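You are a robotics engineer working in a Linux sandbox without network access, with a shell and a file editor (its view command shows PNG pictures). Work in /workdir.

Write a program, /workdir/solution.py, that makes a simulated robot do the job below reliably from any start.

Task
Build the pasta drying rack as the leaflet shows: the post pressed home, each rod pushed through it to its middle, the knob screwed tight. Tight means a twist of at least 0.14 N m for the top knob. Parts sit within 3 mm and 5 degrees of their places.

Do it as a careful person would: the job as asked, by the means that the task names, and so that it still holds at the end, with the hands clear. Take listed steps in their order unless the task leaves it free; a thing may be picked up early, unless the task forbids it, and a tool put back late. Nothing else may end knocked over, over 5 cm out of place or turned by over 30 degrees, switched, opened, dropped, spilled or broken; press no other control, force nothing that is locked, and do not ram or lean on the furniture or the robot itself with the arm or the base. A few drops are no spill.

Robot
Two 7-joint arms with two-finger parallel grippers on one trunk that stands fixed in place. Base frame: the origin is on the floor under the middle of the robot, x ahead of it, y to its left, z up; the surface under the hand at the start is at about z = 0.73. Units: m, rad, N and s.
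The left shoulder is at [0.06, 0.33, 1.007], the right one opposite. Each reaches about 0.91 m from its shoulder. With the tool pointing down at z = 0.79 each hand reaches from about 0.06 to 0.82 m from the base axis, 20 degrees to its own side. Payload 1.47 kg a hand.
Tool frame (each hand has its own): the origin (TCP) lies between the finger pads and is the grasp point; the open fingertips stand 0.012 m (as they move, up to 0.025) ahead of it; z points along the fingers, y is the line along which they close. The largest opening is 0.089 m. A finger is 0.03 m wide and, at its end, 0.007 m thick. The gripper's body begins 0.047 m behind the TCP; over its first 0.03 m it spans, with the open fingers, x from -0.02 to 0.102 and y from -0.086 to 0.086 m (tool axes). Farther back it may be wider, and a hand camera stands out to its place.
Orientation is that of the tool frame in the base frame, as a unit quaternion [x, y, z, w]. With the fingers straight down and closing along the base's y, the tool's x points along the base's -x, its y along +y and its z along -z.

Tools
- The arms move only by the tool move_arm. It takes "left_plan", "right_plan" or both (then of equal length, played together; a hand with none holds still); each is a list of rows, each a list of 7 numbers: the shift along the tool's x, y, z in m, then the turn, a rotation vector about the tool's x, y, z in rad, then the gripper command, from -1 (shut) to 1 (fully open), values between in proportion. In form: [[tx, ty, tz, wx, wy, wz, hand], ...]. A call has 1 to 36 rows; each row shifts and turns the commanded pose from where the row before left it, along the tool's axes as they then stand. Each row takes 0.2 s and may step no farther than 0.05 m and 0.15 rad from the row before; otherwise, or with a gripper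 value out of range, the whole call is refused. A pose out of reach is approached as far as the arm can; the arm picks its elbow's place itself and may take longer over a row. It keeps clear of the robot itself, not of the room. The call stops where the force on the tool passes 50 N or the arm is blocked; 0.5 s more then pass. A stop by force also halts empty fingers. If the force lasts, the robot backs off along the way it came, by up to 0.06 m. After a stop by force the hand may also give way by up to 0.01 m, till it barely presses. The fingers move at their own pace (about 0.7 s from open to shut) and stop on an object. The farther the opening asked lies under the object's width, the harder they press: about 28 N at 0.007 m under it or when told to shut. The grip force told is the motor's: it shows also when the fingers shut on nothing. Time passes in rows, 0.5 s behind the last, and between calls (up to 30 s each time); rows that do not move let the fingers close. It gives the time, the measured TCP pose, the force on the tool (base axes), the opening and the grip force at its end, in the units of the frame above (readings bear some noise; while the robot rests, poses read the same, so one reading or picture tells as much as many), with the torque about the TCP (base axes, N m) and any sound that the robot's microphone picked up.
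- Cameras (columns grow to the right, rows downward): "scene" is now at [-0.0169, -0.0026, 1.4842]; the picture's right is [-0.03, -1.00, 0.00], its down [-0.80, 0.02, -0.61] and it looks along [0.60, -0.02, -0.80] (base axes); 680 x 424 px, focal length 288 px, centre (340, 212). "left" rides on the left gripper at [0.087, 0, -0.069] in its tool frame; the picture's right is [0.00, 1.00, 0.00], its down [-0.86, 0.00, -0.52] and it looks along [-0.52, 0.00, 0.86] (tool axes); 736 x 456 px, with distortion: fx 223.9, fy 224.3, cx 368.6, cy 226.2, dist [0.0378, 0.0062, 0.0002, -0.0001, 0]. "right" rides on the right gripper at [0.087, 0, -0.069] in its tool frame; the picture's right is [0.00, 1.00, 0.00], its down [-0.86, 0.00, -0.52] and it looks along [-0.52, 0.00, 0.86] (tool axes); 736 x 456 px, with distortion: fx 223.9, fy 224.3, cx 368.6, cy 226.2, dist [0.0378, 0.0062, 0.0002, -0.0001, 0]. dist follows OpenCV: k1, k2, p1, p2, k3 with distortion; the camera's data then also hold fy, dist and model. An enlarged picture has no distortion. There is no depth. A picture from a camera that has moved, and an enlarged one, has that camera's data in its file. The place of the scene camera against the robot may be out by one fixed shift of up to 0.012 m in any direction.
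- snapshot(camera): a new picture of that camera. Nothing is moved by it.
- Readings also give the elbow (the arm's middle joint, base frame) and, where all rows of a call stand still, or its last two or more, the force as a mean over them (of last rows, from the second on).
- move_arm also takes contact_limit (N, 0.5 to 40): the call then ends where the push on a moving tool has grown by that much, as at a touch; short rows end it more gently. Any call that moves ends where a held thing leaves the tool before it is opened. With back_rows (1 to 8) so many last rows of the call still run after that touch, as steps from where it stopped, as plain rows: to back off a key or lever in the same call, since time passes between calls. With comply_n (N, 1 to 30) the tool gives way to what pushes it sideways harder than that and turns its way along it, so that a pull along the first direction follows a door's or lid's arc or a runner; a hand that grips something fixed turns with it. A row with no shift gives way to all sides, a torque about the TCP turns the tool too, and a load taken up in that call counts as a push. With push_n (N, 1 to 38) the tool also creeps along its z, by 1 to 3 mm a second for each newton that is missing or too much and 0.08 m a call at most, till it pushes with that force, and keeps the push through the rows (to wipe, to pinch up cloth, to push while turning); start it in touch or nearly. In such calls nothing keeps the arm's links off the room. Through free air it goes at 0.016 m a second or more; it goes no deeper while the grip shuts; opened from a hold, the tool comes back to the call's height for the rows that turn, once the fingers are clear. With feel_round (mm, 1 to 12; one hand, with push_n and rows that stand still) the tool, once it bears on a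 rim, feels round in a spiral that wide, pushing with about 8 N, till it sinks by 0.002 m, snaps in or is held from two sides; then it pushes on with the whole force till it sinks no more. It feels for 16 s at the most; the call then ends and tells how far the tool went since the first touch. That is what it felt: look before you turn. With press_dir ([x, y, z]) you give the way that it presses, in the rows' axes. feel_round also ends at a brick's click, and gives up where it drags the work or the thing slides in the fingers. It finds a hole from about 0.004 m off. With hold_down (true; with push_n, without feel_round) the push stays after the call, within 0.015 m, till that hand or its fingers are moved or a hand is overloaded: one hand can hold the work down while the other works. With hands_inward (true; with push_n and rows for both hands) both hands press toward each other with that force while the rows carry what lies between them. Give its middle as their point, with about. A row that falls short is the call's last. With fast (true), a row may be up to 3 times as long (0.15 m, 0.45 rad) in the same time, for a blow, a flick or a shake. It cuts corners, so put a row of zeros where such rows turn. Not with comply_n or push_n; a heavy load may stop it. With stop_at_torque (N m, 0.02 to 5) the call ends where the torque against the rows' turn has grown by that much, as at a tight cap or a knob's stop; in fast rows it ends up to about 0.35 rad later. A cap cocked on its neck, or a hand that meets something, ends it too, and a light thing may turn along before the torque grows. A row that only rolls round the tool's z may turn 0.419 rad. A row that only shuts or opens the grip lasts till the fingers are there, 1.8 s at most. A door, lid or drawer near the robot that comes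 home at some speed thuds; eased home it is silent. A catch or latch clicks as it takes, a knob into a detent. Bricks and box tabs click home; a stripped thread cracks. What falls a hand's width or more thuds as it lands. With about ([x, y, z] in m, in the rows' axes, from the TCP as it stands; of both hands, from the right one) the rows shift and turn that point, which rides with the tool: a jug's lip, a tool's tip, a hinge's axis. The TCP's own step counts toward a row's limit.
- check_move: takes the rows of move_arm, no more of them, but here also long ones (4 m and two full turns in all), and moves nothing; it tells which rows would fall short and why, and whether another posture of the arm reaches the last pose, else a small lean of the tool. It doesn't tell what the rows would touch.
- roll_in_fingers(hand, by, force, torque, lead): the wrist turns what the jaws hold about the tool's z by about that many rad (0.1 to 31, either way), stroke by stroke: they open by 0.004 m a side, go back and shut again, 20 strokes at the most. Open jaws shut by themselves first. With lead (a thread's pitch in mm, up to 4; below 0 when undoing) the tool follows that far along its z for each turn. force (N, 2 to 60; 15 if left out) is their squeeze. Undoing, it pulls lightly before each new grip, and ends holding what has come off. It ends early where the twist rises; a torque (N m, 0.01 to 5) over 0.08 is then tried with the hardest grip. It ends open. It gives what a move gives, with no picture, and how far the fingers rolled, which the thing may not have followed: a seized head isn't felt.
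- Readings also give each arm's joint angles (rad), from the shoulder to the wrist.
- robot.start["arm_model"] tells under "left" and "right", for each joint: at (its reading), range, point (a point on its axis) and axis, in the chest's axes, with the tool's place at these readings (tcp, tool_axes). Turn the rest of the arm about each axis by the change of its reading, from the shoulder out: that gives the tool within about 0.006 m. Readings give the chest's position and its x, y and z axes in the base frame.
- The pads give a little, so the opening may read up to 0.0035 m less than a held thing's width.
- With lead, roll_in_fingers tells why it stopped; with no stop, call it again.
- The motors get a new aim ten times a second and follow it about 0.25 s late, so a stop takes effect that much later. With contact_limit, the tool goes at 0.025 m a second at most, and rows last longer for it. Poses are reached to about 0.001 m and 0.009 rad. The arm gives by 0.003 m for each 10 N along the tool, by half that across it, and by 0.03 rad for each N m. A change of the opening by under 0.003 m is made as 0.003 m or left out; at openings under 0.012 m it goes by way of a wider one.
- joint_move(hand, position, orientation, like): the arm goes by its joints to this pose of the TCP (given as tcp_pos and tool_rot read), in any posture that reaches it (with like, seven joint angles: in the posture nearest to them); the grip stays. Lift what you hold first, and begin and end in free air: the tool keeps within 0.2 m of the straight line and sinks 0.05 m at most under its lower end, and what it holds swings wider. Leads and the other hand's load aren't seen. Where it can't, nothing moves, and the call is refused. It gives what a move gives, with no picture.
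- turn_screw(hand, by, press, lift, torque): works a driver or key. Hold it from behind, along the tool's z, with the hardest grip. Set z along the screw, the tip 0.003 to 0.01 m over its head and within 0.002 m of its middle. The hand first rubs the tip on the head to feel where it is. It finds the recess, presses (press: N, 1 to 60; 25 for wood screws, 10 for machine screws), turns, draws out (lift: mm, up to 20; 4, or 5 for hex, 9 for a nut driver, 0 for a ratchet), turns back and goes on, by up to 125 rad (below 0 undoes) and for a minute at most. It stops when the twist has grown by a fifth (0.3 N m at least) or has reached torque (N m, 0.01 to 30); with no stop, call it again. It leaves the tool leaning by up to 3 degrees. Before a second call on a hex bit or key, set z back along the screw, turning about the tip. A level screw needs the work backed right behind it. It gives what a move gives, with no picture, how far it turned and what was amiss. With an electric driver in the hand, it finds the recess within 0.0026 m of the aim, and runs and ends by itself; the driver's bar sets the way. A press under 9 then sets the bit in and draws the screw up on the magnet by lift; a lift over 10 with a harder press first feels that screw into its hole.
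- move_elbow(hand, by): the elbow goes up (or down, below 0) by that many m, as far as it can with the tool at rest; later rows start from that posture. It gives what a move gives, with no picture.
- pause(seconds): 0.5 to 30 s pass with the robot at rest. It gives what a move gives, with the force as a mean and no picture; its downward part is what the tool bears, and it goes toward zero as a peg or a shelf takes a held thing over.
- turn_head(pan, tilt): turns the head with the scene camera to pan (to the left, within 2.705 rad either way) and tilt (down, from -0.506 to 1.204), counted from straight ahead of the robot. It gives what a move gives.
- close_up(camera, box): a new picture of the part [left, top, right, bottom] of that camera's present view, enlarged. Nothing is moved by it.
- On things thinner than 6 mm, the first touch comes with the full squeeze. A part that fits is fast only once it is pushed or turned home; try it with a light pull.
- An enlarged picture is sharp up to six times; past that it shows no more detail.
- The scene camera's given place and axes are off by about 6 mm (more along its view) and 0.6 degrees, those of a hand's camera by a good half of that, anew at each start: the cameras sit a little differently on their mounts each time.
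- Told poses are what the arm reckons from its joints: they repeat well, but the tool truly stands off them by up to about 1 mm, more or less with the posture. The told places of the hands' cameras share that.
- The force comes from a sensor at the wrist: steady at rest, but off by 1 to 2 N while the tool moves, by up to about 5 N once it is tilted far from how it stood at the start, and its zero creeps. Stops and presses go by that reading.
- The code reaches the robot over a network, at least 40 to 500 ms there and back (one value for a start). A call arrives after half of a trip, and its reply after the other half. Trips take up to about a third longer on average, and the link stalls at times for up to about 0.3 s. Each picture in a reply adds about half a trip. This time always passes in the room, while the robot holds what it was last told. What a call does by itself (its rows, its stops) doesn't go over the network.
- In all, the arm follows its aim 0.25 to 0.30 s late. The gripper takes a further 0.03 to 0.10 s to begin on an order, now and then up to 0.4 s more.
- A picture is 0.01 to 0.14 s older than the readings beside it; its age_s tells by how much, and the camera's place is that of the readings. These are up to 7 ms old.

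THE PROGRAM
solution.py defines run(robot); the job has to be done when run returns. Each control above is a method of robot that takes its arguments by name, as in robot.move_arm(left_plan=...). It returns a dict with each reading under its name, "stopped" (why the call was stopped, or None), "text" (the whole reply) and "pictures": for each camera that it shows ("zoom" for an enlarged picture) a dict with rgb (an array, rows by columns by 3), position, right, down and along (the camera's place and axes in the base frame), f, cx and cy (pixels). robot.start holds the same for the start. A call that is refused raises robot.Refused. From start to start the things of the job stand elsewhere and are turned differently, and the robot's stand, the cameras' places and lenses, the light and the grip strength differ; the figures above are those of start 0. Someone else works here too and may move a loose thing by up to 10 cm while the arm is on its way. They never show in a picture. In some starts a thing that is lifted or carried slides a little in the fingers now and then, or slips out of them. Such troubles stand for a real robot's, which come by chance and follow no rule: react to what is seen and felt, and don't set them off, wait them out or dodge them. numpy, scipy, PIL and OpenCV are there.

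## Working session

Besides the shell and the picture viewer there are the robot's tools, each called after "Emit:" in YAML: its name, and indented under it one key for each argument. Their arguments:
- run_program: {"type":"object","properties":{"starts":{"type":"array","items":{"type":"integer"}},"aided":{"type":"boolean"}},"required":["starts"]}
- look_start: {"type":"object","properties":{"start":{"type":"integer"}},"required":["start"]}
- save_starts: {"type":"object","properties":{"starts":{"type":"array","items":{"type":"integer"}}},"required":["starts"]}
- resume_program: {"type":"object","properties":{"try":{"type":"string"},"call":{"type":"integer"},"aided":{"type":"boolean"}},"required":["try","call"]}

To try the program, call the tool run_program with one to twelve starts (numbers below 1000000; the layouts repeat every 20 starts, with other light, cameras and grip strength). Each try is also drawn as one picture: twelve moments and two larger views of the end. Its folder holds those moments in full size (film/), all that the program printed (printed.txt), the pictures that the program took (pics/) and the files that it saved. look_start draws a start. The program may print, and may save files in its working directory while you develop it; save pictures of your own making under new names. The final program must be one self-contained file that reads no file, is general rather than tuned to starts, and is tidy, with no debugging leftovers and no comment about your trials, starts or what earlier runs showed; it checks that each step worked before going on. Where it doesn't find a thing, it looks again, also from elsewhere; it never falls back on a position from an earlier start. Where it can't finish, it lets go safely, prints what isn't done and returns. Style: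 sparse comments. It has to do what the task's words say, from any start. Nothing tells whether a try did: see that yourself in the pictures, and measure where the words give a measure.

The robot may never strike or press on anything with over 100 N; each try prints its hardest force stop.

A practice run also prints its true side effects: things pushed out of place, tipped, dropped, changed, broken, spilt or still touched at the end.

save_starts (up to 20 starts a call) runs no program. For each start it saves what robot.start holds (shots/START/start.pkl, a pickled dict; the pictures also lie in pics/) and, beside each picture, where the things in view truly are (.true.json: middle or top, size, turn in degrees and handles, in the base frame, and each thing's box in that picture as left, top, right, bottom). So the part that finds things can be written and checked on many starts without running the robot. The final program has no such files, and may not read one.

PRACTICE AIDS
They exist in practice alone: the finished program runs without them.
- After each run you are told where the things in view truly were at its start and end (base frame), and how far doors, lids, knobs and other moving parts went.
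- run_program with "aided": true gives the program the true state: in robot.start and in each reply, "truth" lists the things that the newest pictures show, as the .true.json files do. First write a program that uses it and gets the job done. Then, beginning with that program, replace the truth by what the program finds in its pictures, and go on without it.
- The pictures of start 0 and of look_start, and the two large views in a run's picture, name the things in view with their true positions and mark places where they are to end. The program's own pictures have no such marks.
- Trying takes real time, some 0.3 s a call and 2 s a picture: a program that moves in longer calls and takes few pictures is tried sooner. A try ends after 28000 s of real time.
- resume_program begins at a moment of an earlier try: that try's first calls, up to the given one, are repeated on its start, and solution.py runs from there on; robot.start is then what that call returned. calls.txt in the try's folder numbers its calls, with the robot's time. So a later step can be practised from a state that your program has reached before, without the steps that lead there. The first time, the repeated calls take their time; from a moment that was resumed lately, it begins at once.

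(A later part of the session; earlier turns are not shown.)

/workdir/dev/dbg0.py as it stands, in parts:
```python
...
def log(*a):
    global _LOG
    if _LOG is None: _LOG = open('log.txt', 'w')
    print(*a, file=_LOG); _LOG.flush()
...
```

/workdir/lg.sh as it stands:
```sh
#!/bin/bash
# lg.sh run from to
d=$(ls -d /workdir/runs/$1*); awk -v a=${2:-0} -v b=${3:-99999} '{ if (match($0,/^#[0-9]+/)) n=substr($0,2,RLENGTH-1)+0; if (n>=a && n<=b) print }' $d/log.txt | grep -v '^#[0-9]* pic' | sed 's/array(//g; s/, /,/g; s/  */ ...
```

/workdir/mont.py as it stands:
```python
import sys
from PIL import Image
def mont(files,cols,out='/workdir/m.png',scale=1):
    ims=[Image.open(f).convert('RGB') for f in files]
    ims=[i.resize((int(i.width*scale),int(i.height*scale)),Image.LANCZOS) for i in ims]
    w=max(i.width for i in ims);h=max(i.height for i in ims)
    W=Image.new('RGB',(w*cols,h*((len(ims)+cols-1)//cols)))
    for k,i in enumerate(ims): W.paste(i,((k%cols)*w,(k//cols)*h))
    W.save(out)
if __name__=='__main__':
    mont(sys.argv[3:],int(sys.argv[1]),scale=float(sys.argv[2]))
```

```bash
cd /workdir && ./lg.sh 019_start6 0 9999 360 | sed 's/q=\[[^]]*\] ey=[-0-9.]*//; s/roll_in_fingers R n=0//' | grep -v 'pause L'
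```

```text
 knob z 1.082 rel 121.0 post -163.0 [0.508,0.03,0.903] lower 17.0 tool yaw -33.35
#670 t=1140.8  by=31 force=15 torque=0.05 lead=1.0 p=[0.5078,0.029,1.0954] F=[0.3,0.46,0.23] T=[-0.08,0.04,0.01] op=0.0483/0.2  ['fingers rolled: 17.628','strokes: 7']
 knob z 1.079 rel -165.0 post -163.0 [0.508,0.03,0.903] lower 17.0 tool yaw -140.49
#672 t=1211.1  by=31 force=15 torque=0.05 lead=1.0 p=[0.5079,0.0294,1.0935] F=[0.39,0.45,0.07] T=[-0.06,0.06,0.02] op=0.0483/0.2  ['fingers rolled: 15.359','strokes: 6']
 knob z 1.076 rel 40.00000000000001 post -164.0 [0.508,0.03,0.903] lower 16.0 tool yaw -121.02
#674 t=1250.4  by=31 force=15 torque=0.05 lead=1.0 p=[0.5078,0.03,1.0927] F=[0.4,0.42,0.09] T=[-0.06,0.06,0.01] op=0.0486/0.0  ['fingers rolled: 4.346','strokes: 4','stopped: the twist at the wrist rose to the torque asked for']
 knob z 1.076 rel 145.00000000000003 post -164.0 [0.508,0.03,0.903] lower 16.0 tool yaw 43.18
#676 t=1262.4  by=1.0 force=15 torque=0.07 lead=1.0 p=[0.5081,0.0296,1.0929] F=[0.49,0.69,-0.01] T=[-0.13,0.06,0.01] op=0.0486/0.1  ['fingers rolled: 0.017','strokes: 2','stopped: the twist at the wrist rose to the torque asked for']
 knob z 1.076 rel 132.99999999999997 post -164.0 [0.508,0.03,0.903] lower 16.0 tool yaw 40.86
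#678 t=1274.3  by=1.0 force=15 torque=0.1 lead=1.0 p=[0.508,0.0296,1.0929] F=[0.32,0.51,0.19] T=[-0.06,0.07,0.01] op=0.0479/0.2  ['fingers rolled: 0.0','strokes: 2','stopped: the twist at the wrist rose to the torque asked for']
 knob z 1.076 rel 127.99999999999997 post -160.0 [0.508,0.03,0.903] lower 20.0 tool yaw 40.97
#680 t=1286.3  by=1.0 force=15 torque=0.14 lead=1.0 p=[0.5079,0.0295,1.0929] F=[0.27,0.56,0.1] T=[-0.08,0.05,0.02] op=0.0479/0.1  ['fingers rolled: 0.017','strokes: 2','stopped: the twist at the wrist rose to the torque asked for']
 knob z 1.076 rel 122.99999999999999 post -156.0 [0.508,0.03,0.903] lower 24.0 tool yaw 40.13
#682 t=1298.4  by=1.0 force=15 torque=0.2 lead=1.0 p=[0.5077,0.0296,1.0929] F=[0.38,0.58,0.03] T=[-0.09,0.06,0.02] op=0.0479/0.1  ['fingers rolled: 0.017','strokes: 2','stopped: the twist at the wrist rose to the torque asked for']
 knob z 1.076 rel 122.99999999999999 post -159.0 [0.507,0.03,0.903] lower 21.0 tool yaw 36.73
#684 t=1310.4  by=1.0 force=15 torque=0.2 lead=1.0 p=[0.5076,0.0295,1.093] F=[0.3,0.41,0.23] T=[-0.06,0.04,0.02] op=0.0479/0.1  ['fingers rolled: 0.017','strokes: 2','stopped: the twist at the wrist rose to the torque asked for']
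 knob z 1.076 rel 121.99999999999999 post -161.0 [0.507,0.03,0.903] lower 19.0 tool yaw 33.94
#686 t=1318.2  by=1.0 force=15 torque=0.25 lead=1.0 p=[0.5075,0.0295,1.0926] F=[0.44,0.3,0.13] T=[-0.07,0.05,0.01] op=0.0479/0.1  ['fingers rolled: 0.995','strokes: 1']
 knob z 1.076 rel 121.0 post 146.0 [0.507,0.03,0.903] lower -34.0 tool yaw -23.19
#688 t=1325.9  by=1.0 force=15 torque=0.3 lead=1.0 p=[0.5082,0.0297,1.0925] F=[0.45,0.53,0.03] T=[-0.08,0.06,0.02] op=0.0483/0.1  ['fingers rolled: 0.995','strokes: 1']
 knob z 1.076 rel 121.0 post 91.0 [0.508,0.03,0.903] lower -89.0 tool yaw -80.75
#690 t=1340.4  by=1.0 force=15 torque=0.3 lead=1.0 p=[0.5073,0.0306,1.0923] F=[0.46,0.54,0.12] T=[-0.08,0.07,0.02] op=0.0486/0.1  ['fingers rolled: 0.995','strokes: 2']
 knob z 1.076 rel 121.0 post 55.0 [0.508,0.03,0.903] lower -125.0 tool yaw -76.35
#692 t=1355.4  by=1.0 force=15 torque=0.4 lead=1.0 p=[0.5069,0.0315,1.0917] F=[0.35,0.57,0.22] T=[-0.09,0.07,0.02] op=0.0479/0.0  ['fingers rolled: 0.995','strokes: 2']
 knob z 1.076 rel 121.0 post 2.0 [0.507,0.032,0.903] lower -178.0 tool yaw -72.34
#694 t=1369.2  by=1.0 force=15 torque=0.5 lead=1.0 p=[0.5059,0.0325,1.0918] F=[0.48,0.63,0.1] T=[-0.1,0.09,0.02] op=0.0486/0.0  ['fingers rolled: 0.995','strokes: 2']
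 knob z 1.076 rel 121.0 post -32.0 [0.506,0.032,0.903] lower 148.0 tool yaw -68.49
#696 t=1383.0  by=1.0 force=15 torque=0.7 lead=1.0 p=[0.5055,0.0324,1.0914] F=[0.5,0.54,0.19] T=[-0.08,0.09,0.02] op=0.0486/0.0  ['fingers rolled: 0.995','strokes: 2']
 knob z 1.076 rel 121.99999999999999 post -61.0 [0.506,0.032,0.903] lower 119.0 tool yaw -64.53
#698 t=1397.0  by=1.0 force=15 torque=1.0 lead=1.0 p=[0.5058,0.0319,1.0913] F=[0.28,0.5,0.09] T=[-0.09,0.06,0.01] op=0.0502/0.0  ['fingers rolled: 0.995','strokes: 2']
 knob z 1.076 rel 121.0 post -97.0 [0.505,0.032,0.903] lower 83.0 tool yaw -60.42
== end cpu 1 wall 479
```

```bash
cd /workdir && for r in 016_start1 016_start6 016_start7 015_start0 015_start1 015_start7; do echo $r; grep -E '^#[0-9]+ t=[0-9.]+  R n=[5-9] ' runs/$r/log.txt | grep 'op=0.03[3-7]./2' | sed -E 's/.*(F=\[[^]]*\]) (T=\[[^]]*\]) (op=[^ ]*).*/\1 \2 \3/' | tr '\n' ';' | sed 's/, /,/g'; echo; done
```

```text
016_start1
F=[-0.66,-0.36,-1.28] T=[-0.12,0.03,-0.09] op=0.0351/27.6;F=[0.2,0.1,3.0] T=[-0.1,0.1,0.13] op=0.0356/27.7;F=[-0.1,0.2,3.0] T=[-0.11,0.09,0.2] op=0.0356/27.8;F=[0.4,-0.3,3.3] T=[-0.05,0.14,0.15] op=0.0356/28.2;
016_start6
F=[-0.51,0.19,-2.15] T=[0.0,-0.03,-0.03] op=0.0353/27.9;F=[-0.3,0.1,2.7] T=[-0.09,0.09,0.19] op=0.0357/28.1;F=[-0.3,0.0,2.6] T=[-0.1,0.07,0.13] op=0.0361/28.0;F=[-0.2,-0.1,2.7] T=[-0.1,0.09,0.3] op=0.0361/27.5;F=[0.0,0.1,2.9] T=[-0.08,0.06,0.21] op=0.0361/27.6;F=[0.6,-0.2,5.8] T=[-0.07,0.16,0.22] op=0.0357/27.4;F=[0.1,-0.6,3.5] T=[-0.09,0.11,0.21] op=0.0361/27.0;F=[-0.1,-0.5,2.9] T=[-0.04,0.11,0.35] op=0.0357/27.2;F=[-0.1,-0.2,3.1] T=[-0.03,0.11,0.29] op=0.0357/27.9;
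016_start7
F=[0.12,-0.02,-1.75] T=[-0.04,0.01,0.03] op=0.0353/27.8;F=[0.1,0.1,2.7] T=[-0.08,0.08,0.25] op=0.0356/28.1;F=[0.7,0.4,2.4] T=[-0.06,0.1,0.16] op=0.0356/27.5;
015_start0

015_start1
F=[-0.97,-0.29,-1.23] T=[-0.1,0.02,-0.13] op=0.0351/27.4;
015_start7
F=[-0.18,0.19,-1.72] T=[-0.04,0.02,-0.03] op=0.0353/28.3;F=[0.1,0.0,3.6] T=[-0.08,0.14,0.19] op=0.0356/27.8;
```

```bash
cd /workdir && ./lg.sh 016_start0 0 75 260 | sed 's/F=\[[^]]*\] T=\[[^]]*\]//' | tail -42; python3 - <<'EOF'
import pickle
s = pickle.load(open('/workdir/shots/0/start.pkl','rb'))
print(s['arm_model']['right']['range'])
EOF
cat dev/kin.py
```

```text
#24 t=45.3 pause L n=0 seconds=0.5 p=[0.3902,0.4499,1.0498]  op=0.0888/0.0 q=[0.8,-0.7,-0.8,2.2,-0.5,1.5,0.2] ey=0.48 
#24 t=45.3 pause R n=0 seconds=0.5 p=[0.537,-0.0814,0.806]  op=0.0/22.7 q=[2.8,-0.7,-2.2,1.9,-0.7,0.9,0.6] ey=-0.36 
#25 t=46.9 R n=1 p=[0.537,-0.0814,0.806]  op=0.02/0.1 q=[2.8,-0.7,-2.2,1.9,-0.7,0.9,0.6] ey=-0.36 
#26 t=48.2 R n=2 p=[0.5362,-0.081,0.8661]  op=0.02/0.0 q=[2.7,-0.6,-2.1,1.9,-0.6,1.0,0.6] ey=-0.36 
#27 t=52.2 R n=15 p=[0.3885,-0.4488,1.0505]  op=0.02/0.0 q=[2.2,0.5,-2.6,2.2,0.2,1.4,-0.6] ey=-0.23 
#28 t=55.5 joint_move R n=0 p=[0.3892,-0.4508,1.0501]  op=0.02/0.0 q=[0.8,-0.8,-0.8,2.2,-0.5,1.5,0.2] ey=-0.48 
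#36 t=64.8 R n=11 p=[0.5446,-0.1293,0.921]  op=0.0888/0.1 q=[2.1,-0.2,-1.7,2.3,-0.2,0.5,-0.2] ey=-0.37 
 examine lower foot ([596.21,-71.24,725.9 , -1.21, -0. , 42.11]),[ 0.5961,-0.0709, 0.7409]))
#39 t=68.6 R n=4 p=[0.5613,-0.0986,0.8217]  op=0.0888/0.0 q=[2.9,-0.6,-2.3,1.8,-0.6,0.9,0.1] ey=-0.35 
#41 t=73.0 R n=4 contact_limit=6 p=[0.5615,-0.101,0.7521]  op=0.0888/0.0 q=[2.9,-0.8,-2.3,1.8,-0.8,0.9,0.2] ey=-0.36 
#42 t=75.1 R n=1 p=[0.5615,-0.1,0.7542]  op=0.046/28.0 q=[2.8,-0.8,-2.3,1.8,-0.8,0.9,0.2] ey=-0.36 
 held [ 44.78 1.93 27.73 179.67 0.32 -0.11]
 d002 take [[0.97],[0.96]]
#43 t=78.0 R n=10 p=[0.5098,-0.0547,0.8066]  op=0.046/27.8 q=[2.8,-0.6,-2.2,2.0,-0.7,0.9,1.1] ey=-0.35 
 in hand [-2.74 2.35 0.05 0.96 -0.38 -0.01]
 d003 inhand [[0.81]]
#45 t=80.1 R n=2 p=[0.5124,-0.0565,0.7687]  op=0.046/27.5 q=[2.9,-0.8,-2.2,1.9,-0.8,0.9,1.1] ey=-0.35 
#46 t=82.5 R n=7 contact_limit=4 p=[0.5128,-0.0576,0.7541]  op=0.046/27.5 q=[2.9,-0.8,-2.3,1.9,-0.8,0.9,1.2] ey=-0.35 ['stopped in row 7 (right hand): touch']
#47 t=84.0 R n=1 p=[0.5118,-0.0575,0.7542]  op=0.0884/0.1 q=[2.9,-0.8,-2.3,1.9,-0.8,0.8,1.2] ey=-0.35 
#48 t=85.4 R n=2 p=[0.5123,-0.0569,0.8143]  op=0.0884/0.1 q=[2.8,-0.7,-2.1,1.9,-0.7,1.0,1.1] ey=-0.36 
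#49 t=90.5 R n=17 p=[0.3894,-0.4481,1.0514]  op=0.0884/0.1 q=[1.1,-1.0,-0.9,2.2,-0.7,1.7,0.4] ey=-0.55 
#50 t=91.7 R n=1 p=[0.3897,-0.4504,1.0503]  op=0.0884/0.1 q=[1.1,-1.0,-0.9,2.2,-0.7,1.7,0.4] ey=-0.55 
#51 t=94.0 joint_move R n=0 p=[0.3903,-0.4498,1.05]  op=0.0884/0.1 q=[0.8,-0.7,-0.8,2.2,-0.5,1.5,0.2] ey=-0.48 
#52 t=98.3 L n=16 p=[0.5292,-0.0686,0.8431]  op=0.0888/0.2 q=[1.1,0.6,-0.5,1.7,0.6,0.9,1.2] ey=0.16 
#54 t=101.4 L n=7 p=[0.4743,-0.138,0.8602]  op=0.0888/0.0 q=[1.6,0.9,-0.8,1.4,0.1,1.1,1.9] ey=0.08 
#56 t=105.6 L n=13 p=[0.4972,-0.0153,0.8314]  op=0.0888/0.1 q=[0.9,0.3,-0.2,2.2,0.2,0.3,-0.2] ey=0.23 
#58 t=109.8 L n=13 p=[0.6112,0.0322,0.8602]  op=0.0888/0.1 q=[0.1,0.7,0.2,1.4,0.4,1.2,-2.2] ey=0.28 
#60 t=112.7 L n=6 p=[0.5559,-0.0368,0.8437]  op=0.0888/0.1 q=[0.7,0.5,-0.0,1.7,-0.2,0.8,-1.5] ey=0.20 
#62 t=118.7 L n=22 p=[0.3916,0.4502,1.0484]  op=0.0888/0.1 q=[0.2,-0.5,-0.4,2.2,-0.2,1.4,-0.2] ey=0.36 
#63 t=119.9 L n=1 p=[0.3894,0.4501,1.0508]  op=0.0888/0.2 q=[0.2,-0.5,-0.4,2.2,-0.2,1.4,-0.2] ey=0.37 
#64 t=121.7 joint_move L n=0 p=[0.3903,0.4501,1.0503]  op=0.0888/0.0 q=[0.8,-0.7,-0.8,2.2,-0.5,1.5,0.2] ey=0.48 
#65 t=126.1 R n=17 p=[0.5644,-0.0782,0.8458]  op=0.0884/0.1 q=[2.8,-0.8,-2.1,1.8,-0.9,1.2,-1.1] ey=-0.36 
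#67 t=129.1 R n=6 p=[0.6092,-0.156,0.8628]  op=0.0884/0.2 q=[2.4,-1.1,-1.9,1.5,-0.5,1.3,-1.6] ey=-0.46 
#69 t=133.2 R n=13 p=[0.5025,-0.0892,0.842]  op=0.0884/0.1 q=[2.7,-0.3,-2.2,2.3,-0.5,0.5,0.3] ey=-0.34 
#71 t=137.0 R n=13 p=[0.5048,0.0143,0.8587]  op=0.0884/0.1 q=[3.1,-1.3,-1.6,1.6,-1.5,1.9,2.3] ey=-0.30 ['right hand out of reach,approached as far as the arm can: row 11 (row 11: joint 1 at its end (1 is at the shoulder); sh
#72 t=138.2 R n=3 p=[0.5048,0.0144,0.8587]  op=0.0884/0.1 q=[3.1,-1.3,-1.6,1.6,-1.5,1.9,2.3] ey=-0.30 ['right hand out of reach,approached as far as the arm can: row 1 (row 1: joint 1 at its end (1 is at the shoulder); sho
#73 t=139.3 R n=3 p=[0.5048,0.0144,0.8586]  op=0.0884/0.0 q=[3.1,-1.3,-1.6,1.6,-1.5,1.9,2.3] ey=-0.30 ['right hand out of reach,approached as far as the arm can: row 1 (row 1: joint 1 at its end (1 is at the shoulder); short
 TROUBLE in calibrate the right hand fell short by 0.023 m (out of reach)
 d004 bad_calibrate [[0.81]]
#74 t=140.7 pause L n=0 seconds=0.5 p=[0.3901,0.45,1.0505]  op=0.0888/0.0 q=[0.8,-0.7,-0.8,2.2,-0.5,1.5,0.2] ey=0.48 
#74 t=140.7 pause R n=0 seconds=0.5 p=[0.5048,0.0144,0.8586]  op=0.0884/0.1 q=[3.1,-1.3,-1.6,1.6,-1.5,1.9,2.3] ey=-0.30 
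#75 t=141.9 L n=1 p=[0.3901,0.4501,1.0505]  op=0.0888/0.1 q=[0.8,-0.7,-0.8,2.2,-0.5,1.5,0.2] ey=0.48 
[[-3.05433, 3.05433], [-2.02458, 2.05949], [-3.05433, 3.05433], [-0.05236, 3.15905], [-3.05433, 3.05433], [-1.65806, 3.10669], [-3.05433, 3.05433]]
import numpy as np,pickle
from scipy.spatial.transform import Rotation as Rot
from scipy.optimize import least_squares
def rv(w): return Rot.from_rotvec(np.asarray(w,float)).as_matrix()
def logr(R): return Rot.from_matrix(R).as_rotvec()
def rz(a): return rv([0,0,a])
DOWN=np.diag([-1.,1,-1])
S=pickle.load(open('/workdir/shots/0/start.pkl','rb'))
def rod(a,t):
    K=np.array([[0,-a[2],a[1]],[a[2],0,-a[0]],[-a[1],a[0],0]])
    return np.eye(3)+np.sin(t)*K+(1-np.cos(t))*K@K
def fk(h,q):
    m=S['arm_model'][h];R=np.eye(3);t=np.array([0,0,1.007]);P=[];A=[]
    for i in range(7):
        p=np.array(m['point'][i]);a=np.array(m['axis'][i]);a=a/np.linalg.norm(a)
        P.append(R@p+t);A.append(R@a)
        Q=rod(a,q[i]-m['at'][i]);t=t+R@(p-Q@p);R=R@Q
    return R@np.array(m['tcp'])+t,R@np.array(m['tool_axes']).T,np.array(P),np.array(A)
RNG=np.array(S['arm_model']['left']['range'])
def ik(h,p,R,q,it=40):
    q=np.array(q,float)
    for k in range(it):
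        t,Q,P,A=fk(h,q)
        e=np.r_[p-t,0.3*logr(R@Q.T)]
        if np.linalg.norm(e)<1e-4: break
        J=np.vstack([np.cross(A,t-P).T,0.3*A.T])
        d=J.T@np.linalg.solve(J@J.T+1e-4*np.eye(6),e)
        q+=d*min(1,0.5/np.abs(d).max())
    else: return None
    q=(q-RNG.mean(1)+np.pi)%(2*np.pi)-np.pi+RNG.mean(1)
    return q
def margin(q): return np.minimum(q-RNG[:,0],RNG[:,1]-q).min()
def sols(h,p,R,n=60,seed=0):
    rs=np.random.RandomState(seed);out=[]
    for i in range(n):
        q=ik(h,np.array(p),R,rs.uniform(RNG[:,0],RNG[:,1]))
        if q is not None and margin(q)>0: out.append(q)
    return out
def tool(az,tilt):
    # az: azimuth of the camera side; tilt>0: fingers point away from the camera side
    return rz(az-np.pi)@rv([0,-tilt,0])@DOWN
if __name__=='__main__':
    np.set_printoptions(precision=2,suppress=True,linewidth=200)
    def show(h,p,R,k=5):
        s=[q for q in sols(h,p,R,120) if abs(q[4])<2.2 and fk(h,q)[2][3][2]>0.95]
        print(h,p,len(s))
        s.sort(key=lambda q:-margin(q))
        for q in s[:1]+s[len(s)//3:][:1]+s[2*len(s)//3:][:1]: print('   ',q,'m %.2f'%margin(q),'elbow',fk(h,q)[2][3],'wrist',fk(h,q)[2][4])
    print(tool(np.pi,0.4))
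    for p in [(0.335,0.464,0.765),(0.335,0.33,0.765),(0.335,0.224,0.765),(0.385,0.074,0.765),(0.535,0.024,0.765),(0.535,0.364,0.765)]:
        show('left',p,tool(np.pi,0.4))
```

```bash
cd /workdir && cat > dev/qs.py <<'EOF'
import sys, re, glob, numpy as np
for pat in sys.argv[1:]:
  for d in sorted(glob.glob(f'/workdir/runs/{pat}*')):
    step = '-'; rec = {}
    for l in open(d + '/log.txt'):
        if l.startswith('== step'): step = l.split()[2]
        m = re.search(r' ([LR]) n=\d+.* q=(\[[^]]*\])', l)
        if m: rec.setdefault(m[1], {}).setdefault(step, []).append(eval(m[2]))
    print(d.split('/')[-1])
    for h in 'LR':
        r = rec.get(h, {})
        print(' ', h, 'q1', ' '.join(f"{s}:{np.array(q)[:,0].min():.1f}/{np.array(q)[:,0].max():.1f}" for s, q in r.items()))
        a = np.vstack(list(r.values())); print('    min', a.min(0), 'max', a.max(0))
EOF
python3 dev/qs.py 015 016; python3 - <<'EOF'
import pickle, numpy as np
np.set_printoptions(precision=3, suppress=True)
s = pickle.load(open('/workdir/shots/0/start.pkl','rb'))
for h in ('left','right'):
    m = s['arm_model'][h]; print(h, np.array(m['axis'])[:3], np.array(m['point'])[:4], m['at'])
EOF
```

```text
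015_start0
  L q1 0:-0.1/0.8
    min [-0.1 -0.7 -0.8  2.2 -0.5  1.4 -0.3] max [ 0.8 -0.4 -0.2  2.2 -0.1  1.5  0.2]
  R q1 0:0.1/2.8
    min [ 0.1 -1.  -2.2  1.7 -0.9  0.9 -0.9] max [ 2.8 -0.5 -0.4  2.2 -0.2  1.5  1.1]
015_start1
  L q1 0:0.1/1.1 2:1.2/1.2 3:0.9/0.9
    min [ 0.1 -0.8 -1.1  1.6 -0.6  0.4 -2.3] max [ 1.2  0.5 -0.   2.9  0.5  1.6  2.3]
  R q1 0:-0.2/2.2 1:1.0/2.8 2:0.8/2.2 3:0.6/0.9
    min [-0.2 -1.8 -2.7  1.3 -1.  -0.2 -2.4] max [ 2.8  1.1 -0.1  2.7  0.9  1.7  2.2]
015_start7
  L q1 0:-0.1/1.6 2:1.8/1.8 3:0.9/0.9 4:1.1/1.3 5:1.2/1.3 6:1.1/1.5 7:1.3/1.4
    min [-0.1 -0.8 -1.3  1.4 -0.6  0.3 -2.2] max [1.8 0.8 0.  2.7 0.6 1.6 2.1]
  R q1 0:-2.5/2.6 1:0.9/2.5 2:0.9/2.1 3:0.6/0.9 4:0.9/0.9 6:0.9/0.9
    min [-2.5 -1.9 -2.1  1.5 -1.1  0.2 -1.6] max [2.6 0.9 2.4 2.6 0.7 1.8 2.2]
016_start0
  L q1 0:-0.1/1.6
    min [-0.1 -0.7 -0.8  1.4 -0.5  0.3 -2.2] max [1.6 0.9 0.2 2.2 0.6 1.7 1.9]
  R q1 0:0.1/3.1
    min [ 0.1 -1.3 -2.6  1.5 -1.5  0.5 -1.6] max [ 3.1  0.5 -0.4  2.3  0.2  1.9  2.3]
016_start1
  L q1 0:0.2/1.1 2:1.2/1.2 3:0.9/0.9 4:0.9/1.4 5:0.9/2.2 6:0.9/2.1 7:0.8/2.0 8:0.8/1.9 9:0.7/1.8 10:0.6/1.7 11:0.6/1.7
    min [ 0.2 -1.1 -2.1  1.6 -0.8  0.4 -2.3] max [ 2.2  0.5 -0.   2.9  0.6  1.7  2.3]
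  R q1 0:-0.2/2.2 1:1.0/2.8 2:0.8/2.2 3:0.6/0.8 4:0.9/1.0 5:0.9/1.0 6:0.9/0.9 7:0.9/0.9 8:0.9/0.9 9:0.9/0.9 10:0.9/0.9 11:0.7/0.9
    min [-0.2 -1.8 -2.7  1.3 -1.  -0.2 -2.4] max [ 2.8  1.1 -0.1  2.7  0.9  1.7  2.2]
016_start6
  L q1 0:-0.0/1.2 2:1.4/1.4 3:0.9/0.9 4:1.0/1.7 5:1.3/2.4 6:2.0/2.5 7:2.0/2.5 8:0.7/2.5 9:0.7/2.2 10:0.6/2.3 11:1.0/2.0 12:1.0/1.9 13:0.8/1.2
    min [-0.  -1.3 -2.6  1.3 -0.9  0.4 -2.2] max [2.5 0.7 0.1 2.7 0.7 1.7 2.1]
  R q1 0:-0.2/2.2 1:0.7/2.9 2:1.0/2.6 3:0.6/0.8 4:0.9/1.0 5:0.9/1.0 6:0.9/1.0 7:0.9/0.9 8:0.7/0.9 9:0.7/0.9 10:0.7/0.9 11:0.9/0.9 12:0.9/0.9 13:0.7/1.3
    min [-0.2 -1.9 -2.7  1.  -1.  -0.1 -2.3] max [ 2.9  1.2 -0.1  2.8  0.9  1.8  2.1]
016_start7
  L q1 0:-0.1/1.6 2:1.8/1.8 3:0.9/0.9 4:1.1/1.3 5:1.2/1.6 6:1.3/2.5 7:1.3/2.3 8:1.3/2.2 9:1.1/2.2 10:0.9/2.1 11:0.9/2.1
    min [-0.1 -0.9 -2.1  1.4 -0.9  0.3 -2.2] max [2.5 0.8 0.  2.7 0.6 1.7 2.2]
  R q1 0:-2.5/2.6 1:0.9/2.5 2:0.9/2.1 3:0.6/0.9 4:0.9/0.9 5:0.9/0.9 6:0.9/0.9 7:0.8/0.9 8:0.8/0.8 9:0.8/0.8 10:0.7/0.8 11:0.6/0.9
    min [-2.5 -1.9 -2.7  1.5 -1.1  0.2 -1.7] max [2.6 1.  2.4 2.6 0.8 1.7 2.2]
left [[ 0.     0.    -1.   ]
 [ 0.63   0.776  0.   ]
 [ 0.23  -0.186 -0.955]] [[ 0.06   0.33   0.   ]
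 [ 0.06   0.33   0.   ]
 [-0.007  0.385  0.28 ]
 [ 0.039  0.365  0.295]] [0.68225, -0.3002, -0.26075, 2.13611, -0.07924, 1.29678, -2.68746]
right [[ 0.     0.     1.   ]
 [-0.83   0.558  0.   ]
 [-0.105 -0.156  0.982]] [[ 0.06  -0.33   0.   ]
 [ 0.06  -0.33   0.   ]
 [ 0.029 -0.376  0.288]
 [ 0.074 -0.35   0.297]] [0.97913, -0.18867, -0.45937, 1.95145, -0.0843, 1.35944, -2.59583]
```

```bash
cd /workdir && grep -A1 'rod offset' runs/016_start6/log.txt | grep -v '^--' | sed 's/array(//g; s/, /,/g; s/  */ /g; s/rack \[[^]]*\]//' | paste - - | cut -c1-260 | head -40; python3 mont.py 2 1 runs/016_start6/d015_offset_0.jpg runs/016_start6/d015_offset_1.jpg runs/016_start6/d073_offset_0.jpg runs/016_start6/d073_offset_1.jpg
```

```text
 rod offset [ -0.05 -3.26 133.65 1.54 0.11 0. ] at [0.4952 0.1646 0.8794]  true [0.496,0.157,0.879] [0.508,0.033,0.903]	 d015 offset [[0.89,0.8,0.91,0.6],[0.89,0.94,0.97,0.87]]
 rod offset [ 0.03 -0.08 -6.86 -0.06 0.19 0. ] at [0.508 0.0244 0.8817]  true [0.508,0.026,0.882] [0.508,0.033,0.903]	 d016 offset [[0.94,0.85,0.84,0.48],[0.86,0.92,0.96,0.9]]
 rod offset [-0.05 -0.01 -0.56 -0.19 0.25 -0. ] at [0.5073 0.0308 0.8815]  true [0.508,0.033,0.882] [0.508,0.033,0.903]	 d017 offset [[0.95,0.86,0.84,0.41],[0.87,0.89,0.94,0.88]]
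 rod offset [ -0.08 -2.91 122.72 1.55 0.17 0. ] at [0.4935 0.154 0.8986]  true [0.494,0.155,0.898] [0.508,0.033,0.903]	 d021 offset [[0.92,0.86,0.83,0.7],[0.92,0.87,0.93,0.86]]
 rod offset [-0.09 0.04 -0.5 -0.27 -0.04 -0. ] at [0.5079 0.0316 0.9015]  true [0.508,0.033,0.901] [0.508,0.033,0.903]	 d022 offset [[0.91,0.9,0.79,0.7],[0.92,0.84,0.93,0.83]]
 rod offset [ 0.03 -3. 123.22 1.65 0.01 0. ] at [0.4944 0.1549 0.9178]  true [0.495,0.156,0.918] [0.508,0.033,0.903]	 d026 offset [[0.92,0.88,0.82,0.71],[0.9,0.92,0.91,0.87]]
 rod offset [-0.01 -0.02 0.14 0. 0.08 -0. ] at [0.5084 0.0326 0.9205]  true [0.508,0.034,0.921] [0.508,0.033,0.903]	 d027 offset [[0.94,0.89,0.8,0.65],[0.91,0.92,0.9,0.8]]
 rod offset [ 0.12 -3.13 124.09 2.09 0.19 0. ] at [0.494 0.1565 0.9373]  true [0.494,0.157,0.937] [0.508,0.034,0.903]	 d032 offset [[0.92,0.84,0.78,0.74],[0.9,0.89,0.85,0.9]]
 rod offset [-0.11 0.1 1.75 0.14 0.26 0. ] at [0.5082 0.0343 0.9404]  true [0.508,0.035,0.94] [0.508,0.034,0.903]	 d033 offset [[0.92,0.91,0.76,0.7],[0.88,0.91,0.88,0.9]]
 rod offset [-0.05 0.04 0.35 0.15 0.06 0. ] at [0.5083 0.0327 0.9403]  true [0.508,0.034,0.94] [0.508,0.034,0.903]	 d034 offset [[0.92,0.92,0.76,0.68],[0.86,0.9,0.89,0.88]]
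 rod offset [ -0.66 -2.44 121.08 0.23 -0.52 -0.01] at [0.4989 0.1536 0.9579]  true [0.501,0.156,0.957] [0.509,0.034,0.903]	 d041 offset [[0.9,0.87,0.84,0.71],[0.94,0.66,0.77,0.5]]
 rod offset [-0.17 0.1 3.31 -0.59 0.19 -0. ] at [0.5086 0.0359 0.9599]  true [0.509,0.038,0.96] [0.509,0.034,0.903]	 d042 offset [[0.93,0.91,0.72,0.45],[0.92,0.73,0.85,0.82]]
 rod offset [ 0.09 -0.04 0.02 0.78 -0.58 -0. ] at [0.5087 0.0326 0.9597]  true [0.509,0.033,0.96] [0.509,0.034,0.903]	 d043 offset [[0.88,0.95,0.71,0.18],[0.94,0.72,0.83,0.83]]
 rod offset [ 0.08 -2.96 123.14 2.02 0.02 0. ] at [0.4959 0.1534 0.977 ]  true [0.496,0.154,0.976] [0.51,0.032,0.903]	 d050 offset [[0.93,0.89,0.82,0.77],[0.91,0.59,0.72,0.87]]
 rod offset [-0.05 0.13 1.19 0.77 -0.66 0. ] at [0.5089 0.0319 0.9797]  true [0.51,0.032,0.979] [0.51,0.032,0.903]	 d051 offset [[0.73,0.89,0.84,0.43],[0.92,0.66,0.81,0.85]]
 rod offset [ -0.17 -2.96 124.27 1.38 0.02 0. ] at [0.4937 0.1532 0.9969]  true [0.494,0.154,0.996] [0.508,0.03,0.903]	 d060 offset [[0.93,0.86,0.74,0.75],[0.89,0.48,0.8,0.87]]
 rod offset [ 0.08 -0.08 3.45 0.06 -0.13 -0. ] at [0.5076 0.0331 0.9989]  true [0.508,0.033,0.999] [0.508,0.03,0.903]	 d061 offset [[0.94,0.68,0.83,0.0],[0.9,0.52,0.82,0.94]]
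 rod offset [-0.06 0.06 -0.85 0.06 -0.06 -0. ] at [0.5083 0.0294 0.999 ]  true [0.509,0.03,0.999] [0.508,0.03,0.903]	 d062 offset [[0.95,0.68,0.85,0.0],[0.89,0.49,0.78,0.89]]
 rod offset [ 0.05 -3.09 122.99 1.4 0.15 0. ] at [0.4902 0.152 1.0156]  true [0.49,0.152,1.015] [0.508,0.03,0.903]	 d066 offset [[0.92,0.61,0.76,0.71],[0.85,0.5,0.78,0.85]]
 rod offset [ 0.14 -0.19 1.05 0.25 0.37 0. ] at [0.5074 0.0311 1.0187]  true [0.508,0.031,1.018] [0.508,0.03,0.903]	 d067 offset [[0.95,0.58,0.81,0.0],[0.8,0.46,0.81,0.86]]
 rod offset [ 0.1 -3.25 126.58 1.63 -0.19 -0. ] at [0.4934 0.156 1.0354]  true [0.493,0.156,1.035] [0.508,0.03,0.903]	 d071 offset [[0.91,0.72,0.72,0.74],[0.83,0.69,0.77,0.85]]
 rod offset [ 0.17 -0.22 3.03 -0.02 0.22 0. ] at [0.5073 0.0329 1.0378]  true [0.507,0.033,1.038] [0.508,0.03,0.903]	 d072 offset [[0.92,0.57,0.83,0.68],[0.82,0.68,0.74,0.82]]
 rod offset [-0.01 -0.04 -0.03 -0.11 0.15 -0. ] at [0.5079 0.0295 1.0379]  true [0.508,0.03,1.038] [0.508,0.03,0.903]	 d073 offset [[0.91,0.6,0.79,0.68],[0.88,0.67,0.79,0.8]]
```

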